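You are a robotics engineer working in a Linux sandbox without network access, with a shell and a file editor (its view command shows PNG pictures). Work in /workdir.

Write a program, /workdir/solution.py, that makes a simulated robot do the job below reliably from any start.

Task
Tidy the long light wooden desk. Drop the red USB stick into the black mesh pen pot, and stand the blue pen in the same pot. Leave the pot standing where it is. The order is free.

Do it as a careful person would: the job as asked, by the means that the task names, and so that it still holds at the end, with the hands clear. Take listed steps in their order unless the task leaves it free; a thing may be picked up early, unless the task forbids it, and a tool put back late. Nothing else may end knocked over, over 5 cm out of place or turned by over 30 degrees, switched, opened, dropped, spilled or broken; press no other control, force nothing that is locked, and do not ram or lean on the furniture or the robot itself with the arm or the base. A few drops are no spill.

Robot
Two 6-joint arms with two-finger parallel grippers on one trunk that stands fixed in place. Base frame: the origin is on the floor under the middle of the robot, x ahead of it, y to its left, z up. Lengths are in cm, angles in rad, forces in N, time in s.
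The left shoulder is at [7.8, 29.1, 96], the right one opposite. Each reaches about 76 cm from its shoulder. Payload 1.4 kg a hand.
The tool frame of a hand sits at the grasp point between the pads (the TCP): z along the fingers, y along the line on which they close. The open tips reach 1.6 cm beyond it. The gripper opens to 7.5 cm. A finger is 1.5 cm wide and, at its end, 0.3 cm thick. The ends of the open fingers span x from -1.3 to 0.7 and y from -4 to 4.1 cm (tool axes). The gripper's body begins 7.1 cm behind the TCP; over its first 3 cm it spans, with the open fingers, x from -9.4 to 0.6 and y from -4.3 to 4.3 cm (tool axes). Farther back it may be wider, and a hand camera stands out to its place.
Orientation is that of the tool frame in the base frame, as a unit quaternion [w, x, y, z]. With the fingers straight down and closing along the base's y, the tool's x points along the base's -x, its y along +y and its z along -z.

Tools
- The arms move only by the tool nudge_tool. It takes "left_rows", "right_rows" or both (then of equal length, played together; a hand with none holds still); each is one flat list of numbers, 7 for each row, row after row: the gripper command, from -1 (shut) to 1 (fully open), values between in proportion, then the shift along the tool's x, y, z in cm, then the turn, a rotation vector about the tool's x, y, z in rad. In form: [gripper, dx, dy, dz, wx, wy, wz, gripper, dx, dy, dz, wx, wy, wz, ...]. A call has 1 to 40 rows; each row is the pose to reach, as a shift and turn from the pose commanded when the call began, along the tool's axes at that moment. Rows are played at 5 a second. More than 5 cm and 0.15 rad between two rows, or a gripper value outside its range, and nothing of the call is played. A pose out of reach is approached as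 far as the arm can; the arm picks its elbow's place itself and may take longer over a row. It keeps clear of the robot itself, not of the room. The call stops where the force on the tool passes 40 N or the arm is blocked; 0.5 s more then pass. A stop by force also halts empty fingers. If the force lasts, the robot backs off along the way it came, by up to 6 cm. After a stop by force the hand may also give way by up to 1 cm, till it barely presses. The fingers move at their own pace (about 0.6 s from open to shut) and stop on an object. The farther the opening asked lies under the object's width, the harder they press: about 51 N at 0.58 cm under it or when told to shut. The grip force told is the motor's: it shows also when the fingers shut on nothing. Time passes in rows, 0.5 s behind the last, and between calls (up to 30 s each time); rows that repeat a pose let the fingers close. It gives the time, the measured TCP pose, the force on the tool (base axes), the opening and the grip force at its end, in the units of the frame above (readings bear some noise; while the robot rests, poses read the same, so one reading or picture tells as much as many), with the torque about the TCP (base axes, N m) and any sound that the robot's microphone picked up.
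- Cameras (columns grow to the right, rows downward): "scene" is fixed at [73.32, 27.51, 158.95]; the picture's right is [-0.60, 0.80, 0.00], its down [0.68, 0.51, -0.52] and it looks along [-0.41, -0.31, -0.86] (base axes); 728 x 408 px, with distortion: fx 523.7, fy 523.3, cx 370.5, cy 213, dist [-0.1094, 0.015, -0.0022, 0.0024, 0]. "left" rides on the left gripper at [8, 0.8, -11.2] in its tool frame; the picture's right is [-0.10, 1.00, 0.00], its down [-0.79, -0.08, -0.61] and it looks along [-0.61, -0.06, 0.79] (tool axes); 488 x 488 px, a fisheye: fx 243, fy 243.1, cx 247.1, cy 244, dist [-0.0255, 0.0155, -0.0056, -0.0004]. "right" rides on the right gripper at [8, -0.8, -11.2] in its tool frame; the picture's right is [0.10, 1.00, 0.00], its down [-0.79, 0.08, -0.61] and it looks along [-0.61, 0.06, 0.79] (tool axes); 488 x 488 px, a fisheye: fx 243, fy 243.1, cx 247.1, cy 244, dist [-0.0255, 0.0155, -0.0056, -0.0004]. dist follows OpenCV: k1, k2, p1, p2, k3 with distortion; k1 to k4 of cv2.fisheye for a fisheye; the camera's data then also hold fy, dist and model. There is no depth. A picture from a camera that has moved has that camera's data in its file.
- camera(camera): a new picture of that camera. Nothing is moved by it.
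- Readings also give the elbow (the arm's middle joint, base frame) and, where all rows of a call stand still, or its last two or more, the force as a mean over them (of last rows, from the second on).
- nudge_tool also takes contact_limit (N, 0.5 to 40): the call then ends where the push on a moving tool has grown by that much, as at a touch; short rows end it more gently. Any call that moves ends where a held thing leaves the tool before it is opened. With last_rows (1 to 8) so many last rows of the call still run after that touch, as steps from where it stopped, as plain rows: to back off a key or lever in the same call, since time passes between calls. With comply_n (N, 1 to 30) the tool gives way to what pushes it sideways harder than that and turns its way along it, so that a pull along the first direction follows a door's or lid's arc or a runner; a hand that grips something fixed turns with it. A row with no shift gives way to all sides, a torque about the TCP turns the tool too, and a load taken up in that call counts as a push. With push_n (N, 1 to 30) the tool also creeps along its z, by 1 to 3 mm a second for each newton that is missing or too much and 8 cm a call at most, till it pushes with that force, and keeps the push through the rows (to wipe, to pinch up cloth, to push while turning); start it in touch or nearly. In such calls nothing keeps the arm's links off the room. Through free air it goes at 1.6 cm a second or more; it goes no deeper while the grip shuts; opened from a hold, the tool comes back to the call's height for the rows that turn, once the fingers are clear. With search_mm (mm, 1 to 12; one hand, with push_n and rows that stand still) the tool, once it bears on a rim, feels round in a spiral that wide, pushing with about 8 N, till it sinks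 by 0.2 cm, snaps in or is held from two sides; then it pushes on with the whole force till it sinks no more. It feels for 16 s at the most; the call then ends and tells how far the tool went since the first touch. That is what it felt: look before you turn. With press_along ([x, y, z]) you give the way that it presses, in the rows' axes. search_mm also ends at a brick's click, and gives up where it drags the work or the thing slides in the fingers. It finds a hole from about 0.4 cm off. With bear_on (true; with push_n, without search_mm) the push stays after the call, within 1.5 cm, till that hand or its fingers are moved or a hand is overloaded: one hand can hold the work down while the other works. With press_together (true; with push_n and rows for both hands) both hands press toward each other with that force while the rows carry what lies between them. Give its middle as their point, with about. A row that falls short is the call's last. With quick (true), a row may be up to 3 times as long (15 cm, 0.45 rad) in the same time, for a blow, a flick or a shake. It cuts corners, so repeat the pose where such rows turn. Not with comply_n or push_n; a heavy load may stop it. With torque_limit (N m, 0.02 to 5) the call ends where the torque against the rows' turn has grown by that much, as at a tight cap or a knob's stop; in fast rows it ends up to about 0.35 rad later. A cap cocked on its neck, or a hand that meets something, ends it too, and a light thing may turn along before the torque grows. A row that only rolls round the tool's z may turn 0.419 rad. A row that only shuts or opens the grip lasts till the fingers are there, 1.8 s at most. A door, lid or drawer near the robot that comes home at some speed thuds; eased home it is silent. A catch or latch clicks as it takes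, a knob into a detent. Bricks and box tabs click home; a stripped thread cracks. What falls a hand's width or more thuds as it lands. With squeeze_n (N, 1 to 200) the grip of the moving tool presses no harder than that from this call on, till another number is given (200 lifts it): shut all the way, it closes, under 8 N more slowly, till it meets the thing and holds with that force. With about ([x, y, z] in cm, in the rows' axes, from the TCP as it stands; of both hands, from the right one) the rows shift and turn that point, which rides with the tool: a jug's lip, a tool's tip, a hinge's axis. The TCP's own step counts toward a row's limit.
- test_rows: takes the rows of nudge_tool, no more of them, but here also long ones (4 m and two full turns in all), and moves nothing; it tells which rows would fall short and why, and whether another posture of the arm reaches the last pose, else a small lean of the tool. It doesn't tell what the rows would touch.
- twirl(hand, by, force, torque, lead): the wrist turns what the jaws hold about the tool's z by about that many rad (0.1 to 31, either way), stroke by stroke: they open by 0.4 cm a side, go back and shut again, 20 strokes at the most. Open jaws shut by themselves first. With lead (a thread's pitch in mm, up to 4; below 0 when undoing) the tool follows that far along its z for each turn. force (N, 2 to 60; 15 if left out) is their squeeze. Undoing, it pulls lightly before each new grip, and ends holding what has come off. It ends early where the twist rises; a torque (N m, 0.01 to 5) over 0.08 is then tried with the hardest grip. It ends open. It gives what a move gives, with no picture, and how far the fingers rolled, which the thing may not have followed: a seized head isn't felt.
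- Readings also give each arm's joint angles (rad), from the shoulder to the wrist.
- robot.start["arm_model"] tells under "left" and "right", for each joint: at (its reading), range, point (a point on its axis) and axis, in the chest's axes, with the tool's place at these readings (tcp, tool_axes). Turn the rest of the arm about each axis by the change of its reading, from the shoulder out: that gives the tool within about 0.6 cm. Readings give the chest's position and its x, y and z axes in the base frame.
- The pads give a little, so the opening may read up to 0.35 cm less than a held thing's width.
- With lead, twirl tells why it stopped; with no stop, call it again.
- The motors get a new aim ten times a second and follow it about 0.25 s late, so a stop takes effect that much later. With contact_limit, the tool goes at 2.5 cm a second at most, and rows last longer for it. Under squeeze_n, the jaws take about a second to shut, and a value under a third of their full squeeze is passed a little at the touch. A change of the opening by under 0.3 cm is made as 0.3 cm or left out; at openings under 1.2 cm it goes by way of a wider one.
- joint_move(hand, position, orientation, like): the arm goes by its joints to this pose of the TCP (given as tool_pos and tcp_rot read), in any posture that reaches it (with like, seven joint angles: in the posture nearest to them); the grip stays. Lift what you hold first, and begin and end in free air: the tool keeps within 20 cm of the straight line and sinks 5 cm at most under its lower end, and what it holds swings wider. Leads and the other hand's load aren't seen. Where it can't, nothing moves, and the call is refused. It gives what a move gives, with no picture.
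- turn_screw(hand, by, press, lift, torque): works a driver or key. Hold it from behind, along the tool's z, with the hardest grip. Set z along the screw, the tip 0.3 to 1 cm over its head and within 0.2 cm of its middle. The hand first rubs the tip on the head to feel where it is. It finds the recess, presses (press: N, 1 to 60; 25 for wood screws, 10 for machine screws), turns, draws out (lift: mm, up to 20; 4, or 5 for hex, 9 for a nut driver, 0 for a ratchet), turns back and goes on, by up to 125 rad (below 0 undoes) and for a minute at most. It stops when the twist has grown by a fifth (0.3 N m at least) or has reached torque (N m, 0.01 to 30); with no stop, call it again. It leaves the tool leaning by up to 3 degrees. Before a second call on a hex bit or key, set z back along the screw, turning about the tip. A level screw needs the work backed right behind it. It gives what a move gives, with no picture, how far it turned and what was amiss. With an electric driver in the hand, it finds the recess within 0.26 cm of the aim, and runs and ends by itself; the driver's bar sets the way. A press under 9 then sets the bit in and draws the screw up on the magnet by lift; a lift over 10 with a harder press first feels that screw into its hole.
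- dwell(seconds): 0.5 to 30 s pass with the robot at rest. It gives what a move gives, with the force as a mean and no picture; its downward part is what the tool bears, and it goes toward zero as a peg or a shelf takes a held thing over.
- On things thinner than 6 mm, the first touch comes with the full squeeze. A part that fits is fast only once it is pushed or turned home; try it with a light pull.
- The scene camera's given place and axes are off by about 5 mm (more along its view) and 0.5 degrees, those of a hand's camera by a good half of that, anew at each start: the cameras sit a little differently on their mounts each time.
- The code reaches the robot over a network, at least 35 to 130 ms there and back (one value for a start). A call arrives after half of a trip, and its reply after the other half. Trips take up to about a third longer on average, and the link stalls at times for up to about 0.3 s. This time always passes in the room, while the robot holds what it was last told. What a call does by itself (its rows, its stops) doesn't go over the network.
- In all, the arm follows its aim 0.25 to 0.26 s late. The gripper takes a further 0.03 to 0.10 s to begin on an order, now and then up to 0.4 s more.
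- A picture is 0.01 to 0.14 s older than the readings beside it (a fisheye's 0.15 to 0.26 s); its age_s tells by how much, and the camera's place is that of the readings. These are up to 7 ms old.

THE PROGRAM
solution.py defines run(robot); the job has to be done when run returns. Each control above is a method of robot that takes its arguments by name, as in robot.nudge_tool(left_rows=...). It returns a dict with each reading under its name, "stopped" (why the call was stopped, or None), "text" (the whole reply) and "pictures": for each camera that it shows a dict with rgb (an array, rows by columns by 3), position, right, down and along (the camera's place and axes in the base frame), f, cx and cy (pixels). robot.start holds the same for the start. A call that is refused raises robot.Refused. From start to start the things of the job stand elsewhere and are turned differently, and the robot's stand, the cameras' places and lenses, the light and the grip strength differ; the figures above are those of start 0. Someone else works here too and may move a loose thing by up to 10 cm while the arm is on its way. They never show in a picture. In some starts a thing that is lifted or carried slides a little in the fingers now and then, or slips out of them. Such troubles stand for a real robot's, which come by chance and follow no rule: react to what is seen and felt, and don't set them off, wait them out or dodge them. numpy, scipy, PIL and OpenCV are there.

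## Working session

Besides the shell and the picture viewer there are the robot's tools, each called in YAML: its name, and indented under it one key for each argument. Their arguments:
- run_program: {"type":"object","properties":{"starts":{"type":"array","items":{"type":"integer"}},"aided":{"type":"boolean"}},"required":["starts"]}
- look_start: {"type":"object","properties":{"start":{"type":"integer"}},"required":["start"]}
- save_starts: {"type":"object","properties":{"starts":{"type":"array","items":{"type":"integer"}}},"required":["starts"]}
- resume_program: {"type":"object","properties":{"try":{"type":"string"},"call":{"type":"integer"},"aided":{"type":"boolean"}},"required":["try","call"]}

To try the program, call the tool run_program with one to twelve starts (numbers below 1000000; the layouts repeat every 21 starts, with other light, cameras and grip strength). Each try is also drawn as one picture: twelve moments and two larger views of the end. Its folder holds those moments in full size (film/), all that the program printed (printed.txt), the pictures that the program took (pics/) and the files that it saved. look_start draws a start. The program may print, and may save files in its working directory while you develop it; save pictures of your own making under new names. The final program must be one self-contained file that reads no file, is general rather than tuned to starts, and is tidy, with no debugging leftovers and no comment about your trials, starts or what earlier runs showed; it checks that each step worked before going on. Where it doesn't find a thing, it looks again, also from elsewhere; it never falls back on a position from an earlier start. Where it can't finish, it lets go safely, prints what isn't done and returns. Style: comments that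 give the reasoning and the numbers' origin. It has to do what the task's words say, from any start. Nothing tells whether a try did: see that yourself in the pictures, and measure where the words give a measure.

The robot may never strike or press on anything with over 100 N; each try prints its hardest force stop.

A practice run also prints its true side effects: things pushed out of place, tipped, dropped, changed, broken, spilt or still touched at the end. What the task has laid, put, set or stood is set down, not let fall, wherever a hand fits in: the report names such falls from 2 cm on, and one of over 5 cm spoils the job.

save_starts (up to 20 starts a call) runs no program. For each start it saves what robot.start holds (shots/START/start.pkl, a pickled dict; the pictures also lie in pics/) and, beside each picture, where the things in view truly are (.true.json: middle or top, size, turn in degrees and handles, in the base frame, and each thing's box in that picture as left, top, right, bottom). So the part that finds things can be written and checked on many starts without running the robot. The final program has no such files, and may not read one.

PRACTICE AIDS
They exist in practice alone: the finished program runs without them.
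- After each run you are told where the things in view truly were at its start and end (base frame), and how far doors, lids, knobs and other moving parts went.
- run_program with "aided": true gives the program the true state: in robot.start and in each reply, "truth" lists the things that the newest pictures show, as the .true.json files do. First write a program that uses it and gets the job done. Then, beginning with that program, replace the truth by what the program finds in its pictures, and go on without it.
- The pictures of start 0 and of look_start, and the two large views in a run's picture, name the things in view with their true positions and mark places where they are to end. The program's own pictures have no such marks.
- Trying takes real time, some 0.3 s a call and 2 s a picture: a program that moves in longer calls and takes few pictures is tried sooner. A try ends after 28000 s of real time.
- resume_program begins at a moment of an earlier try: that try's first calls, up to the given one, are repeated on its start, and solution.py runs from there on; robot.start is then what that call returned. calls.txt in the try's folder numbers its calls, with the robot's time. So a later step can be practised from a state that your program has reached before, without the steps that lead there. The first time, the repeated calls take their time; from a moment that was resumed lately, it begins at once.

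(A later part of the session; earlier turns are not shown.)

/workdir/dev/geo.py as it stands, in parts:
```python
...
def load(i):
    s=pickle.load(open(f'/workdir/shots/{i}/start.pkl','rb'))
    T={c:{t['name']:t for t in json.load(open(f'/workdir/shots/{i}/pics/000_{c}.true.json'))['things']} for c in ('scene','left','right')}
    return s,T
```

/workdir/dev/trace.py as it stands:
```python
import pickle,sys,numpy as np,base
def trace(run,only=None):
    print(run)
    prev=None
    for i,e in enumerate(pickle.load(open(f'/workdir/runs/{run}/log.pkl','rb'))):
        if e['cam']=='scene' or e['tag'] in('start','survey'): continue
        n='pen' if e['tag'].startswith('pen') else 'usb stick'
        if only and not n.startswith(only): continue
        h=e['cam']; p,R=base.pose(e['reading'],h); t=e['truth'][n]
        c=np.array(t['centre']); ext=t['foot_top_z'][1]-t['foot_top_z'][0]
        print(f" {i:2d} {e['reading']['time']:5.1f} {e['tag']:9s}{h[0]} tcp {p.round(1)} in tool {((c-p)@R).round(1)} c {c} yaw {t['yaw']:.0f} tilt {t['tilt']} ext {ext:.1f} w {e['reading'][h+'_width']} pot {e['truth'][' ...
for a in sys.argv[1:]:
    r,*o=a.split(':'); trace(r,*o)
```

View /workdir/pics/h.png

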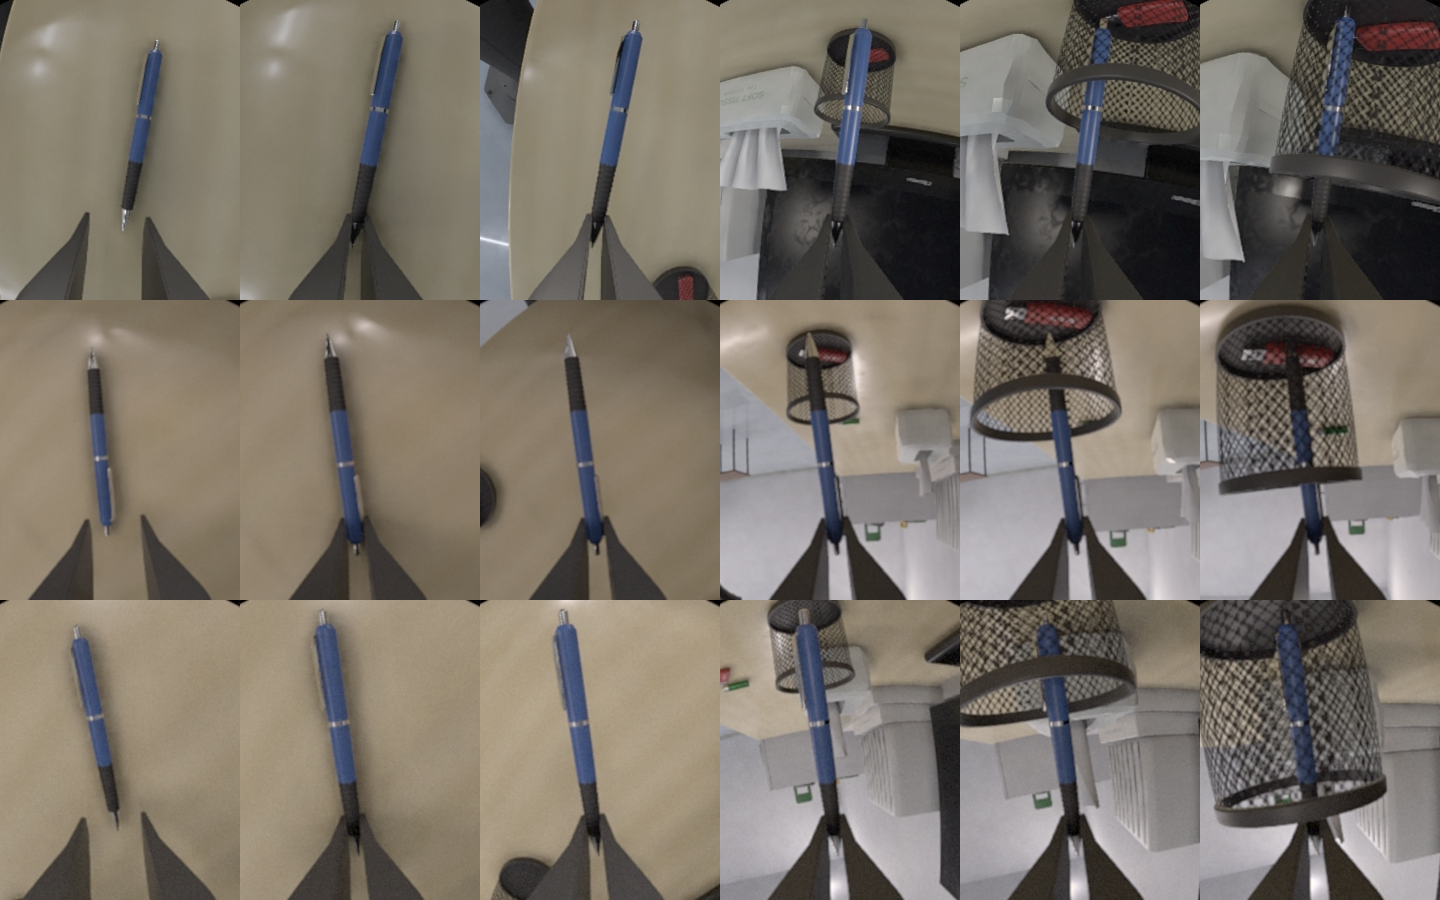

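```bash
cd /workdir/dev; python3 trace.py 005_start{0,1,5,13}:pen 006_start{2,6,7,8,9,10,14,16,17,18}:pen | grep -E 'start|grip' | cut -c1-132 | paste -sd' ' | sed 's/ 00/\n00/g; s/pen_grip//g; s/  */ /g'; sed -n '44,62p' ../runs/006_start16/calls.txt | paste -sd';'; python3 - <<'E'
import pickle
for e in pickle.load(open('/workdir/runs/006_start16/log.pkl','rb'))[19:]:
    r=e['reading']; print(e['tag'],r['time'],r['left_joint angles'],r['left_contact_force'],r['left_tool_pos'])
E
ls ../runs/006_start16/film; python3 -c "
import cv2,numpy as np,glob
f=sorted(glob.glob('../runs/006_start16/film/*'))
im=np.hstack([cv2.imread(x)[:, 200:] for x in (f[7],f[9],f[10])]); cv2.imwrite('../pics/h.png',np.clip(255*(im/255.)**.6,0,255).astype(np.uint8))"
```

```text
005_start0 24 50.3 l tcp [39.3 10.9 71.7] in tool [ 4.5 -0.2 0.8] c [35.9 13.6 70.5] yaw -43 tilt 0 ext 1.0 w 0.8 pot [54.7, 7.9]
005_start1 24 46.7 r tcp [49.6 7.3 71.9] in tool [4.6 0.1 1.8] c [52.6 3.7 70.5] yaw 125 tilt 2 ext 1.2 w 0.77 pot [37.5, -10.1]
005_start5 24 39.6 l tcp [23. 5.4 71.8] in tool [4.8 0.6 2.2] c [21. 10.2 70.5] yaw 119 tilt 13 ext 1.2 w 1.09 pot [37.5, -11.4] 31 58.3 r tcp [26.9 3.3 71.8] in tool [4.7 0.2 2.1] c [23.8 7.2 70.5] yaw 129 tilt 179 ext 1.0 w 1.09 pot [37.5, -11.4]
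005_start13 24 50.6 l tcp [27.9 9.2 71.6] in tool [ 4.2 -0.5 2. ] c [25.3 5.5 70.5] yaw 49 tilt 1 ext 1.3 w 0.8 pot [37.7, 5.4]
006_start2 22 47.6 l tcp [32.8 20.3 71.8] in tool [ 4.5 -0.1 2.1] c [33.8 15.6 70.5] yaw -79 tilt 3 ext 1.1 w 1.09 pot [42.1, -2.3] 28 70.9 l tcp [32.2 20.6 71.8] in tool [4.6 0. 2.1] c [33.1 15.8 70.5] yaw -79 tilt 3 ext 1.0 w 1.09 pot [42.1, -2.3]
006_start6 29 60.5 l tcp [38.7 -3.2 71.8] in tool [4.5 0.2 1.3] c [34.3 -2.3 70.5] yaw -9 tilt 0 ext 1.0 w 0.77 pot [46.1, -16.0]
006_start7 22 48.6 l tcp [39.8 17.3 71.5] in tool [ 4.3 -0.5 1.9] c [39.3 12.7 70.5] yaw 80 tilt 0 ext 1.1 w 0.76 pot [41.5, -0.2] 28 69.9 l tcp [40.3 18.9 71.5] in tool [ 4.4 -0.5 1.9] c [40.1 14.2 70.4] yaw 84 tilt 54 ext 1.6 w 0.78 pot [41.5, -0.2]
006_start8 29 63.7 l tcp [32.6 15.8 71.4] in tool [4.6 0.6 1.7] c [34. 20.5 70.5] yaw 79 tilt 4 ext 1.1 w 1.08 pot [52.3, -4.5] 35 82.9 l tcp [33.3 15. 71.4] in tool [4.7 0.5 1.7] c [34.6 19.8 70.5] yaw 81 tilt 1 ext 1.0 w 1.1 pot [52.3, -4.5]
006_start9 22 45.5 l tcp [47.6 11.1 71.7] in tool [4.5 0.3 1.2] c [43.1 10.9 70.5] yaw 4 tilt 0 ext 1.0 w 0.78 pot [50.1, -9.0]
006_start10 22 51.3 r tcp [40.5 2.3 71.6] in tool [ 4.4 -0.8 1.9] c [36.5 4.8 70.5] yaw -42 tilt 1 ext 1.0 w 0.75 pot [56.8, 2.6]
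006_start14 22 54.5 l tcp [32.2 18.1 71.5] in tool [4.5 0.5 1.9] c [28.1 15.6 70.5] yaw 33 tilt 1 ext 1.0 w 0.82 pot [32.6, -3.1] 28 72.8 l tcp [32.5 19. 71.5] in tool [4.4 0.5 1.8] c [28.3 16.8 70.5] yaw 30 tilt 24 ext 1.5 w 0.82 pot [32.6, -3.1]
006_start16 22 56.0 l tcp [25.6 25.5 71.8] in tool [ 4.7 -0.6 1.6] c [28. 21.3 70.6] yaw -62 tilt 13 ext 1.4 w 1.09 pot [35.0, 5.7]
006_start17 22 46.4 l tcp [37.7 11.4 71.4] in tool [4.7 0.5 1.7] c [32.8 10.6 70.5] yaw -162 tilt 0 ext 1.0 w 1.13 pot [40.3, -2.6]
006_start18 22 44.7 l tcp [29.6 -0.1 71.6] in tool [4.7 0.3 2. ] c [24.8 -1.2 70.5] yaw 19 tilt 1 ext 1.0 w 0.78 pot [32.3, -13.5]
44 53.5 s nudge_tool;45 54.3 s nudge_tool;46 56.0 s nudge_tool;47 56.1 s camera;48 57.7 s nudge_tool;49 63.1 s nudge_tool;50 65.6 s nudge_tool;51 65.7 s camera;52 65.8 s camera;53 71.6 s nudge_tool;54 74.0 s nudge_tool;55 74.1 s camera;56 74.2 s camera;57 76.3 s nudge_tool;58 76.4 s camera;59 77.8 s nudge_tool;60 78.6 s nudge_tool;61 79.5 s nudge_tool;62 85.2 s nudge_tool
pen_high 49.7 [-0.106, -0.049, 0.0, 2.51, 0.846, 1.412, 1.906] [1.7, -0.6, -0.3] [25.0, 25.26, 84.03]
pen_high 49.7 [-0.106, -0.049, 0.0, 2.51, 0.846, 1.412, 1.906] [1.7, -0.6, -0.3] [25.0, 25.26, 84.03]
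pen_low 52.0 [-0.11, 0.354, 0.0, 2.635, 0.312, 1.412, 1.908] [-0.1, -0.7, 2.4] [25.13, 25.35, 74.36]
pen_grip 56.0 [-0.119, 0.494, 0.0, 2.627, 0.175, 1.405, 1.902] [-0.1, 1.0, 7.2] [25.58, 25.47, 71.84]
pen_rest 65.6 [0.049, -0.293, 0.0, 2.046, 1.056, 1.375, -0.293] [2.1, 1.3, 1.8] [29.27, 26.87, 98.71]
pen_rest 65.6 [0.049, -0.293, 0.0, 2.046, 1.056, 1.375, -0.293] [2.1, 1.3, 1.8] [29.27, 26.87, 98.71]
pen_high 74.0 [-0.147, 0.026, 0.0, 2.461, 0.92, 1.388, 1.874] [0.1, -0.5, 2.1] [24.45, 25.52, 84.07]
pen_high 74.0 [-0.147, 0.026, 0.0, 2.461, 0.92, 1.388, 1.874] [0.1, -0.5, 2.1] [24.45, 25.52, 84.07]
pen_low 76.3 [-0.154, 0.41, 0.0, 2.58, 0.419, 1.389, 1.873] [0.9, -0.6, 1.4] [24.2, 25.58, 74.37]
pen_rest 87.6 [0.054, -0.297, 0.0, 2.053, 1.051, 1.375, -0.291] [0.7, -0.5, -3.2] [29.22, 26.76, 98.62]
pen_rest 87.6 [0.054, -0.297, 0.0, 2.053, 1.051, 1.375, -0.291] [0.7, -0.5, -3.2] [29.22, 26.76, 98.62]
00_0s.png
01_9s.png
02_21s.png
03_28s.png
04_34s.png
05_42s.png
06_50s.png
07_63s.png
08_72s.png
09_74s.png
10_85s.png
11_88s.png
```

View /workdir/pics/h.png

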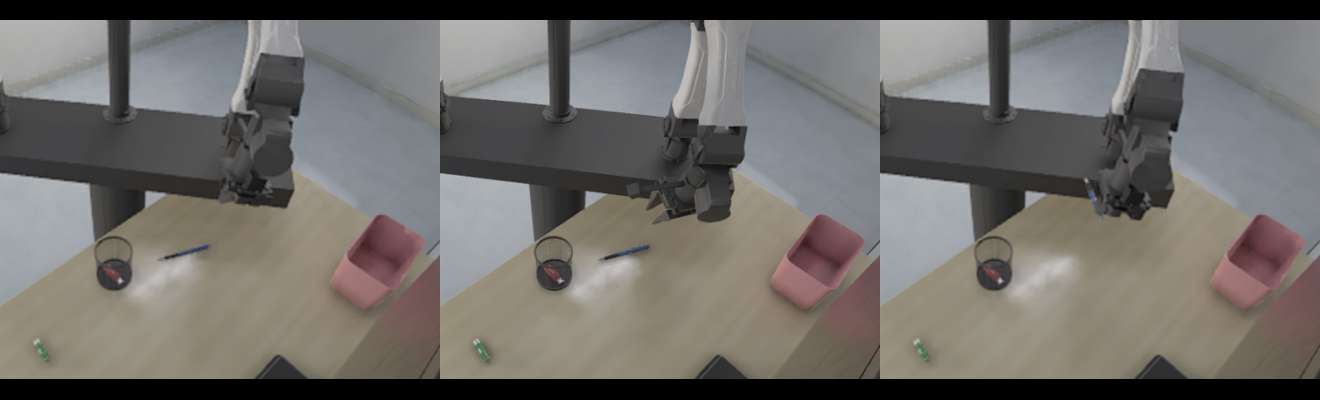

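```bash
cd /workdir/dev; ls -la; cat p0_head.py; cat p2_arm.py
```

```text
total 96
drwxr-xr-x 2 agent agent  4096 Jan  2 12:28 .
drwxr-xr-x 7 agent agent  4096 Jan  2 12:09 ..
-rw-r--r-- 1 agent agent  2793 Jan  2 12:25 aided_job.py
-rw-r--r-- 1 agent agent  1582 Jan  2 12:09 base.py
-rw-r--r-- 1 agent agent  1147 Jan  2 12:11 err.py
-rw-r--r-- 1 agent agent  1817 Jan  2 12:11 geo.py
-rw-r--r-- 1 agent agent  1284 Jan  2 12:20 harness.py
-rw-r--r-- 1 agent agent 17712 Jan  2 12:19 lib.py
-rw-r--r-- 1 agent agent  2512 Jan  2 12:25 p0_head.py
-rw-r--r-- 1 agent agent  9071 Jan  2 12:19 p2_arm.py
-rw-r--r-- 1 agent agent  6129 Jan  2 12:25 p3_plan.py
-rw-r--r-- 1 agent agent  6357 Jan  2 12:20 p4_move.py
-rw-r--r-- 1 agent agent   923 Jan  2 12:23 sheet.py
-rw-r--r-- 1 agent agent  1251 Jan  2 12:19 t_plan.py
-rw-r--r-- 1 agent agent   807 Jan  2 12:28 trace.py
-rw-r--r-- 1 agent agent  1763 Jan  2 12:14 tri.py
"""Put the red USB stick into the mesh pen pot and stand the blue pen in it.

Both things are handled alike: find them in the pictures, plan a grip and a way into the pot
that the arm can reach with room to spare, steer the last centimetres by the hand's own camera,
and look afterwards whether it worked. The stick goes first, so that no pen juts out of the pot
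while a hand works over it. Units: cm and rad, base frame, unless said otherwise.
"""
from dataclasses import dataclass

import cv2
import numpy as np
from scipy import ndimage, optimize
from scipy.spatial.transform import Rotation

UP = np.array([0.0, 0.0, 1.0])
HANDS = ("left", "right")

# Sizes of the furniture and the things. Where they stand is found anew in the pictures.
DESK_Z = 70.0
POT_RADIUS = 4.0
POT_FLOOR_Z = DESK_Z + 0.4
RIM_Z = DESK_Z + 9.8


@dataclass(frozen=True)
class Kind:
    """A long thing that lies flat on the desk."""
    name: str
    length: float
    width: float
    height: float


USB = Kind("USB stick", 5.8, 1.8, 0.9)
PEN = Kind("pen", 14.2, 1.0, 1.0)


@dataclass
class Lying:
    """Where such a thing lies; the axis points to the stick's plug or the pen's point."""
    centre: np.ndarray
    axis: np.ndarray


class Setback(Exception):
    """A step did not work; the job can go on from a fresh look."""


def unit(v):
    return v / np.maximum(np.linalg.norm(v, axis=-1, keepdims=True), 1e-9)


def dot(a, b):
    return np.sum(a * b, axis=-1)


def heading(angle):
    """Level unit vector(s) at that angle from the base's x."""
    return np.stack([np.cos(angle), np.sin(angle), np.zeros_like(angle)], axis=-1)


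def turned(axis, angle):
    """Rotation matrix (or matrices) about the named coordinate axis."""
    angle = np.asarray(angle, float)
    return Rotation.from_euler(axis, angle.reshape(-1, 1)).as_matrix().reshape(*angle.shape, 3, 3)


def tool_axes(azimuth, pitch, side=0.0):
    """Fingers down with the tool's x along the azimuth, then swung toward that x by pitch and
    about the azimuth's line by side. A positive pitch raises the camera and lowers the body."""
    return turned("z", azimuth) @ turned("x", np.pi + np.asarray(side)) @ turned("y", pitch)


def to_base(pos, axes, points):
    """Tool-frame points in the base frame, for one pose or many."""
    return pos[..., None, :] + points @ np.swapaxes(axes, -1, -2)


def grid(*values):
    """All combinations of the values, as one flat array for each."""
    return [g.ravel() for g in np.meshgrid(*values, indexing="ij")]


# ------------------------------------------------------------------ the arms' geometry

class Linkage:
    """Closed-form kinematics of one arm, sized from the robot's own arm model.

    The arm turns about the vertical, bends three times in that plane, then yaws and rolls at the
    wrist. Its angles are kept as (turn, shoulder, elbow, wrist pitch, yaw, roll), each measured
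    from the straight link before it.
    """

    def __init__(self, model, chest):
        moving = [i for i, (low, high) in enumerate(model["range"]) if high > low]
        point = np.array(model["point"])[moving] + chest
        axis = np.array(model["axis"])[moving]
        pos, axes = np.array(model["tcp"]) + chest, np.array(model["tool_axes"]).T
        wrist = point[4] + axis[4] * dot(point[5] - point[4], axis[4])  # where yaw and roll cross
        self.foot = np.array([point[0, 0], point[0, 1], point[1, 2]])
        self.offset = np.linalg.norm(point[1] - self.foot)
        self.lengths = np.linalg.norm(np.diff([*point[1:4], wrist], axis=0), axis=1)
        self.wrist_in_tool = (wrist - pos) @ axes
        angles = self.inverse(pos, axes)
        across = np.cross(UP, heading(angles[0]))
        own_axis = [UP, across, across, across, -heading(angles[0]), axes[:, 2]]
        sense = np.sign(dot(axis, np.array(own_axis)))
        travel = np.array(model["range"])[moving] - np.array(model["at"])[moving, None]
        self.low, self.high = np.sort(angles[:, None] + sense[:, None] * travel, axis=1).T

    def inverse(self, pos, axes):
        """Angles of the elbow-up posture; NaN where the pose is out of reach."""
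        upper, fore, hand = self.lengths
        wrist = pos + axes @ self.wrist_in_tool - self.foot
        turn = np.arctan2(wrist[..., 1], wrist[..., 0])
        out = heading(turn)
        x, z = axes[..., 0], axes[..., 2]
        yaw = np.arcsin(np.clip(dot(z, np.cross(UP, out)), -1, 1))
        pitch = np.arctan2(dot(z, out), z[..., 2]) % (2 * np.pi)
        unrolled = np.cos(pitch)[..., None] * out - np.sin(pitch)[..., None] * UP
        roll = np.arctan2(dot(x, np.cross(z, unrolled)), dot(x, unrolled))
        r = dot(wrist, out) - self.offset - hand * np.sin(pitch)
        h = wrist[..., 2] - hand * np.cos(pitch)
        with np.errstate(invalid="ignore"):
            elbow = np.arccos((r * r + h * h - upper ** 2 - fore ** 2) / (2 * upper * fore))
        shoulder = np.arctan2(r, h) - np.arctan2(fore * np.sin(elbow), upper + fore * np.cos(elbow))
        return np.stack([turn, shoulder, elbow, pitch - shoulder - elbow, yaw, roll], axis=-1)

    def forward(self, angles):
        """Tool position and axes, and the places of shoulder, elbow, wrist joint and yaw motor."""
        out = heading(angles[..., 0])
        pitch = np.cumsum(angles[..., 1:4], axis=-1)[..., None]
        along = np.sin(pitch) * out[..., None, :] + np.cos(pitch) * UP
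        shoulder = self.foot + self.offset * out
        ends = shoulder[..., None, :] + np.cumsum(along * self.lengths[:, None], axis=-2)
        elbow, joint, wrist = np.moveaxis(ends, -2, 0)
        yaw, roll = angles[..., 4, None], angles[..., 5, None]
        across = np.cross(UP, out)
        unrolled = np.cross(across, along[..., 2, :])
        z = np.cos(yaw) * along[..., 2, :] + np.sin(yaw) * across
        x = np.cos(roll) * unrolled + np.sin(roll) * np.cross(z, unrolled)
        axes = np.stack([x, np.cross(z, x), z], axis=-1)
        motor = wrist - 6.5 * unrolled  # it stands out along the yaw axis, opposite the camera
        return wrist - axes @ self.wrist_in_tool, axes, (shoulder, elbow, joint, motor)

    def slack(self, angles):
        """Distance to the nearest joint stop or to the straight elbow; -1 if out of reach."""
        room = np.minimum(angles - self.low, self.high - angles).min(axis=-1)
        return np.nan_to_num(np.minimum(room, 0.5 * (angles[..., 2] - 0.15)), nan=-1.0)

    def spheres(self, angles):
        """Centres of the spheres that stand for hand and arm, in the order of RADII."""
        pos, axes, (shoulder, elbow, joint, motor) = self.forward(angles)
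        links = [motor, joint, (2 * joint + elbow) / 3, (joint + 2 * elbow) / 3, elbow,
                 (2 * elbow + shoulder) / 3, (elbow + 2 * shoulder) / 3, shoulder, shoulder - 6 * UP]
        return np.concatenate([to_base(pos, axes, HAND[:, :3]), np.stack(links, axis=-2)], axis=-2)


def hand_spheres(opening):
    """Spheres (x, y, z, radius; tool frame) round the hand, from its data and its pictures: each
    finger is a wedge, straight on the camera's side, that thickens from 0.3 to 2.4 cm."""
    fingers = []
    for t in np.linspace(0, 1, 7):
        radius = 0.25 + 1.0 * t
        for y in (opening / 2 + radius, -opening / 2 - radius):
            fingers.append([0.7 - 0.6 * radius, y, 1.35 - 7.0 * t, radius])
            fingers.append([-0.8 - 7.5 * t, y, 1.35 - 7.3 * t, radius])
    body = [[x, y, -8.5, 2.0] for x in (-7.8, -4.4, -1.0) for y in (-3.2, 0, 3.2)]
    motors = [[-4.35, 0, z, 3.2] for z in (-12, -15.5, -19)]
    camera = [[8.7, 0, -12, 2.4], [4.5, 0, -12, 1.4], [1.5, 0, -12, 1.4]]
    return np.array(fingers + body + motors + camera)


HAND = hand_spheres(3.0)
RADII = np.concatenate([HAND[:, 3], [4.0, 4.5, 4.0, 4.0, 5.0, 4.0, 4.0, 5.0, 4.5]])
FINGERS = np.arange(len(RADII)) < 28
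OUTBOARD = np.arange(len(RADII)) < len(HAND) + 4  # all that lies beyond the elbow


def box_distance(points, low, high):
    beyond = np.maximum(np.array(low) - points, points - np.array(high))
    return np.linalg.norm(np.maximum(beyond, 0), axis=-1) + np.minimum(beyond.max(axis=-1), 0)


def trunk_distance(points):
    """To the robot's own stand: the beam that carries the arms, its column and the mast."""
    beam = box_distance(points, (-7, -43, 80), (16.5, 43, 86.5))
    column = box_distance(points, (-7, -7, 0), (7, 7, 80))
    return np.minimum(np.minimum(beam, column), np.hypot(points[..., 0], points[..., 1]) - 3)


def pot_distance(points, pot, hollow=False):
    """To the pot as a solid cylinder, or to its 0.3 cm wall alone."""
    radial = np.hypot(points[..., 0] - pot[0], points[..., 1] - pot[1]) - POT_RADIUS
    if hollow:
        radial = np.maximum(radial, -radial - 0.3)
    above = points[..., 2] - RIM_Z
    return (np.hypot(np.maximum(radial, 0), np.maximum(above, 0))
            + np.minimum(np.maximum(radial, above), 0))


def shortfall(have, want, least):
    """Cost of a margin: 0 from want on, 1 at least, and FORBIDDEN below that."""
    return (np.maximum(want - have, 0) / (want - least)) ** 2 + FORBIDDEN * (have < least)


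FORBIDDEN = 100.0


class Surroundings:
    """Rates postures of one arm by their room to all that it must not touch."""

    def __init__(self, linkage, other_arm, pot, clutter, pen_in_pot=False):
        self.linkage, self.other_arm, self.pot, self.clutter = linkage, other_arm, pot, clutter
        self.pen_in_pot = pen_in_pot

    def cost(self, angles, load=None, at_pot=False):
        """load: tool-frame points of a carried thing. at_pot: the fingers may enter the pot.

        The wanted margins cover the arm's lag and its 2 to 6 degrees of misreading."""
        slack = self.linkage.slack(angles)
        total = shortfall(slack, 0.25, 0.04) + FORBIDDEN * (slack < 0)
        ok = slack >= 0
        if not ok.any():
            return total
        every = self.linkage.spheres(angles[ok])
        spheres, radii, fingers = every[:, OUTBOARD], RADII[OUTBOARD], FINGERS[OUTBOARD]

        def least(distance, part=slice(None)):
            return (distance - radii)[:, part].min(axis=1)

        def gap(points, sizes):
            return (np.linalg.norm(spheres[:, :, None] - points, axis=-1) - sizes).min(axis=2)

        cost = shortfall(least(spheres[..., 2] - DESK_Z, ~fingers), 3.5, 1.3)
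        cost += shortfall(least(trunk_distance(spheres)), 3.5, 0.8)
        cost += shortfall(least(gap(self.other_arm[~FINGERS], RADII[~FINGERS]), ~fingers), 8.0, 3.0)
        own = gap(every[:, None, -4:], RADII[-4:])  # the upper arm and shoulder
        cost += shortfall(least(own, slice(len(HAND))), 3.0, 0.5)
        to_pot = pot_distance(spheres, self.pot, hollow=at_pot)
        cost += shortfall(least(to_pot, ~fingers), 3.0, 0.9)
        cost += shortfall(least(to_pot, fingers), *((1.2, 0.4) if at_pot else (2.5, 0.6)))
        # The clutter's height is not known and its outline is rough, so it warns but never forbids.
        cost += (np.maximum(6.0 - least(self.clutter(spheres)), 0) / 8.0) ** 2
        if load is not None:
            carried = to_base(*self.linkage.forward(angles[ok])[:2], load)
            cost += shortfall(trunk_distance(carried).min(axis=1), 4.0, 1.5)
            cost += shortfall(pot_distance(carried, self.pot).min(axis=1), 2.5, 1.0)
        total[ok] += cost
        return total

    def worst(self, poses, axes, **options):
        """For each candidate the highest cost among its positions, all with the same axes."""
        return np.max([self.cost(self.linkage.inverse(p, axes), **options) for p in poses], axis=0)
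```

```bash
cd /workdir/dev; cat p3_plan.py; cat p4_move.py
```

```text
# ------------------------------------------------------------------ planning

@dataclass
class Held:
    """A thing in the tool frame: its middle, and the direction of the end that goes in first."""
    kind: Kind
    centre: np.ndarray
    lead: np.ndarray

    @property
    def end(self):
        return self.centre + self.lead * self.kind.length / 2

    @property
    def points(self):
        return self.centre + np.outer(np.linspace(-0.5, 0.5, 7) * self.kind.length, self.lead)


@dataclass
class Grip:
    """A way to take a lying thing, told relative to it so that it can follow a better estimate."""
    hand: str
    sense: int  # +1 if the plug or point lies toward the tool's +x
    pitch: float
    side: float
    cost: float

    def pose(self, kind, lying):
        return grip_pose(kind, lying, self.sense, self.pitch, self.side)

    def held(self, kind, lying):
        pos, axes = self.pose(kind, lying)
        return Held(kind, (lying.centre - pos) @ axes, self.sense * lying.axis @ axes)


TIP_CORNERS = np.array([[x, y, 1.6] for x in (-0.9, 0.7) for y in (-0.9, 0.9)])
HIGH, LOW = 12.0, 2.5  # heights over the grip from which the hand looks; HIGH clears the pot's rim


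def grip_pose(kind, lying, sense, pitch, side):
    """The pose in which the fingertips rest on the desk, either side of the place to hold.

    The stick is held by its red body. The pen is held near one end, so that the other can reach
    the pot's floor with the fingers still over the rim: just behind the 1.4 cm metal point or
    the 0.9 cm button. Its long part lies on the camera's side, where the fingers are flat."""
    sense = np.asarray(sense)
    lead = sense[..., None] * lying.axis
    if kind is PEN:
        spot = lying.centre - lead * (kind.length / 2 - np.where(sense > 0, 2.2, 2.5))[..., None]
    else:
        spot = lying.centre - lying.axis * 0.5 + 0 * lead
    axes = tool_axes(np.arctan2(lead[..., 1], lead[..., 0]), pitch, side)
    # The pads are 0.5 cm over the desk about 1 cm beyond the TCP.
    pos = spot - axes @ np.array([-0.1, 0.0, 1.0])
    pos[..., 2] = DESK_Z - to_base(np.zeros(3), axes, TIP_CORNERS)[..., 2].min(axis=-1)
    return pos, axes


def way_in(held, pot, axes):
    """TCP positions with these axes: to look at the pot, over it, part way in, and to let go."""
    lead = axes @ held.lead
    rim = np.array([pot[0], pot[1], RIM_Z])
    if held.kind is PEN:
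        def end_at(depth):
            """The pen's end that deep, with the part that is in the pot centred in it."""
            return rim + lead * (0.5 * depth / -lead[..., 2:]) - 0.5 * depth * UP - axes @ held.end

        over, part, last = rim + 2.5 * UP - axes @ held.end, end_at(4.0), end_at(RIM_Z - POT_FLOOR_Z)
    else:
        level = rim - axes @ held.centre
        hang = np.abs(lead[..., 2:]) * held.kind.length / 2
        over, part, last = level + (hang + 4.0) * UP, level + (hang + 2.0) * UP, level - 1.2 * UP
    # The camera sees what lies ahead of the fingers; the flatter they point, the farther back
    # the hand has to be for the whole pot to show.
    back = axes[..., 0] * [1, 1, 0]
    flat = np.maximum(-axes[..., 2, 0], 0)[..., None]
    look = over + unit(back) * (17.0 * flat - 2.0) * (held.kind is PEN) + 0.0 * back
    if held.kind is USB:
        look = over + 3.0 * UP - unit(back) * 3.0
    return look, over, part, last


def plan_drop(room, held, pot):
    """The best tool axes with which to bring the held thing into the pot, and their cost."""
    angle = np.arctan2(held.lead[2], held.lead[0])  # of the thing in the fingers, from x toward z
    azimuths = np.radians(np.arange(0, 360, 15))
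    if held.kind is PEN:
        # Leaning, the pen is let go near the way it will rest and the hand need not lie so flat;
        # 15 degrees still leave 2 cm to the wall at floor and rim.
        azimuth, lean = grid(azimuths, np.radians([5, 10, 15, 20]))
        pitch = angle + lean - np.pi / 2
        liking = ((lean - np.radians(15)) / np.radians(20)) ** 2
    else:
        # The steeper the stick hangs, the more room it has in the mouth.
        azimuth, pitch = grid(azimuths, np.radians(np.arange(-60, 1, 10)))
        liking = 0.5 * np.cos(angle - pitch) ** 2 + 0.5 * (pitch + np.radians(35)) ** 2
    axes = tool_axes(azimuth, pitch)
    look, over, part, last = way_in(held, pot, axes)
    cost = (liking + room.worst([look, over], axes, load=held.points)
            + room.worst([part, last], axes, at_pot=True))
    # An unbent wrist is read most truly.
    cost += 0.15 * np.nan_to_num(room.linkage.inverse(last, axes)[:, 4:] ** 2).sum(axis=1)
    best = np.argmin(cost)
    return axes[best], cost[best]


def plan_grip(rooms, kind, lying, pot, onward=True):
    """The cheapest grip of either hand; with onward, counting the way into the pot too."""
    pitches = np.radians(np.arange(-30, 21, 5))
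    sense, pitch, side = grid([1, -1], pitches, np.radians([0, -6, 6, -12, 12, -18, 18]))
    pos, axes = grip_pose(kind, lying, sense, pitch, side)
    # Upright fingers get the most pad on a thing 1 cm high. For the pen a little pitch is worth
    # that price: the hand lies that much less flat at the pot.
    liked = np.radians(10 if kind is PEN else 0)
    liking = ((pitch - liked) / np.radians(30)) ** 2 + (side / np.radians(15)) ** 2
    grips = []
    for hand, room in rooms.items():
        cost = liking + room.worst([pos + h * UP for h in (0, LOW, HIGH / 2, HIGH)], axes)
        for p in pitches:
            i = np.argmin(np.where(pitch == p, cost, np.inf))
            grip = Grip(hand, sense[i], p, side[i], cost[i])
            if onward and grip.cost < FORBIDDEN:
                grip.cost += plan_drop(room, grip.held(kind, lying), pot)[1]
            grips.append(grip)
    return min(grips, key=lambda grip: grip.cost)


def lookout(hand):
    """Arm angles for resting: folded back in front of its shoulder, well over the desk and out of
    the other arm's way, with the camera toward the middle of the desk."""
    inward = -1 if hand == "left" else 1
    return np.array([0.05 * inward, -0.3, 1.8, 1.3, 0.2 * inward, -0.3 * inward])


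# ------------------------------------------------------------------ moving

class Arm:
    """One arm. Rows count from the commanded pose, which the robot does not report, so it is
    tracked here as aim; the soft joints leave the tool up to a centimetre from it."""

    FULL_OPENING = 7.5

    def __init__(self, link, hand):
        self.link, self.hand = link, hand
        start = link.robot.start
        self.linkage = Linkage(start["arm_model"][hand], np.array(start["chest position"]))
        self.aim = self.pose
        self.opening = self.width

    @property
    def pose(self):
        w, x, y, z = self.link.reading[self.hand + "_tcp_rot"]
        return (np.array(self.link.reading[self.hand + "_tool_pos"], float),
                Rotation.from_quat([x, y, z, w]).as_matrix())

    @property
    def width(self):
        return self.link.reading[self.hand + "_width"]

    @property
    def angles(self):
        return self.linkage.inverse(*self.pose)

    def play(self, positions, axes):
        """Pass through these poses, one a row."""
        gripper = float(np.clip(2 * self.opening / self.FULL_OPENING - 1, -1, 1))
        while len(positions):
            pos, frame = self.aim
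            turns = Rotation.from_matrix(frame.T @ axes).as_rotvec()
            # Rotation vectors grow unevenly toward half a turn, so a long turn takes two calls.
            count = min([40, len(positions), *np.flatnonzero(np.linalg.norm(turns, axis=1) > 2.0)])
            rows = np.column_stack([np.full(len(turns), gripper), (positions - pos) @ frame, turns])
            self.link.nudge(self.hand, rows[:count].ravel().tolist())
            self.aim = positions[count - 1], axes[count - 1]
            positions, axes = positions[count:], axes[count:]
            if self.link.reading["stopped"] or np.linalg.norm(self.pose[0] - self.aim[0]) > 3.5:
                self.aim = self.pose  # a stop or a row that falls short resets the commanded pose
                raise Setback(f"the {self.hand} arm did not get through its move")

    def glide(self, pose_at, pace):
        """Follow pose_at(0..1), easing in and out, at up to pace cm and 0.1 rad a row."""
        fine = np.linspace(0, 1, 60)
        positions, axes = pose_at(fine)
        turns = Rotation.from_matrix(np.swapaxes(axes[:-1], 1, 2) @ axes[1:]).magnitude()
        rows = np.maximum(np.linalg.norm(np.diff(positions, axis=0), axis=1) / pace, turns / 0.1)
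        spent = np.concatenate([[0], np.cumsum(rows + 1e-9)])
        count = int(np.ceil(1.3 * spent[-1]))
        t = np.arange(1, count + 1) / count
        eased = t - 0.3 * np.sin(2 * np.pi * t) / (2 * np.pi)
        self.play(*pose_at(np.interp(eased * spent[-1], spent, fine)))

    def line(self, pos, axes=None, pace=2.0):
        """Move the aim along a straight line."""
        start, frame = self.aim
        turn = np.zeros(3) if axes is None else Rotation.from_matrix(frame.T @ axes).as_rotvec()
        self.glide(lambda t: (start + np.outer(t, pos - start),
                              frame @ Rotation.from_rotvec(np.outer(t, turn)).as_matrix()), pace)

    def shift(self, by, pace=2.0):
        self.line(self.aim[0] + by, pace=pace)

    def steer(self, pos, axes, within=None, pace=2.0):
        """Bring the measured pose there, moving the aim by what is missing. With within, correct
        until the level error is that small; friction allows about 0.2 cm."""
        for _ in range(4):
            self.line(self.aim[0] + pos - self.pose[0], axes, pace)
            miss = pos - self.pose[0]
            if within is None or (np.hypot(*miss[:2]) < within and abs(miss[2]) < 0.6):
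                return

    def travel(self, room, goal, load=None):
        """Go to the goal's angles by joint moves, by way of higher poses if that gives more room."""
        start = self.linkage.inverse(*self.aim)
        if np.isnan(start).any():
            raise Setback(f"the {self.hand} arm is stretched too far to plan from")

        def raised(angles, by):
            pos, axes, _ = self.linkage.forward(angles)
            return self.linkage.inverse(pos + by * UP, axes)

        def along(stops, t):
            return np.column_stack([np.interp(t, np.linspace(0, 1, len(stops)), joint)
                                    for joint in np.transpose(stops)])

        def cost(stops):
            path = along(stops, np.linspace(0, 1, 12 * len(stops))[1:])
            return room.cost(path, load).max() + 0.1 * len(stops)

        middle = (start + goal) / 2
        ways = [[start, goal], [start, lookout(self.hand), goal]]
        for by in (4.0, 8.0, 14.0):
            ways += [[start, raised(middle, by), goal],
                     [start, raised(start, by), raised(goal, by), goal]]
        way = min(ways, key=cost)
        if cost(way) >= FORBIDDEN + room.cost(start[None], load)[0]:
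            raise Setback(f"no clear way for the {self.hand} arm")
        self.glide(lambda t: self.linkage.forward(along(way, t))[:2], pace=3.5)

    def set_opening(self, opening):
        """Move the fingers only; four still rows give them time to arrive."""
        self.opening = opening
        self.play(np.array([self.aim[0]] * 4), np.array([self.aim[1]] * 4))

    def touch_down(self, expected_z):
        """Sink until the desk stops the hand, and leave it resting there lightly.

        Joint friction swamps the force reading, but the height tells: the joints give about 1 cm
        to 4-10 N, so a 0.4 cm step that the hand does not follow is a light touch. Read heights
        are true to some 0.3 cm, which bounds the search."""
        self.shift((expected_z + 0.1 - self.pose[0][2]) * UP, pace=0.8)
        for _ in range(8):
            before = self.pose[0][2]
            self.shift(-0.4 * UP)
            now = self.pose[0][2]
            if (before - now < 0.1 and now < expected_z + 0.55) or now < expected_z - 0.8:
                return
        raise Setback("the hand did not get down to the desk")


class Link:
    """The robot, with its newest readings."""

    def __init__(self, robot):
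        self.robot = robot
        self.reading = robot.start

    def nudge(self, hand, rows):
        self.reading = self.robot.nudge_tool(**{hand + "_rows": rows})

    def picture(self, camera):
        return View(self.robot.camera(camera=camera)["pictures"][camera])
```

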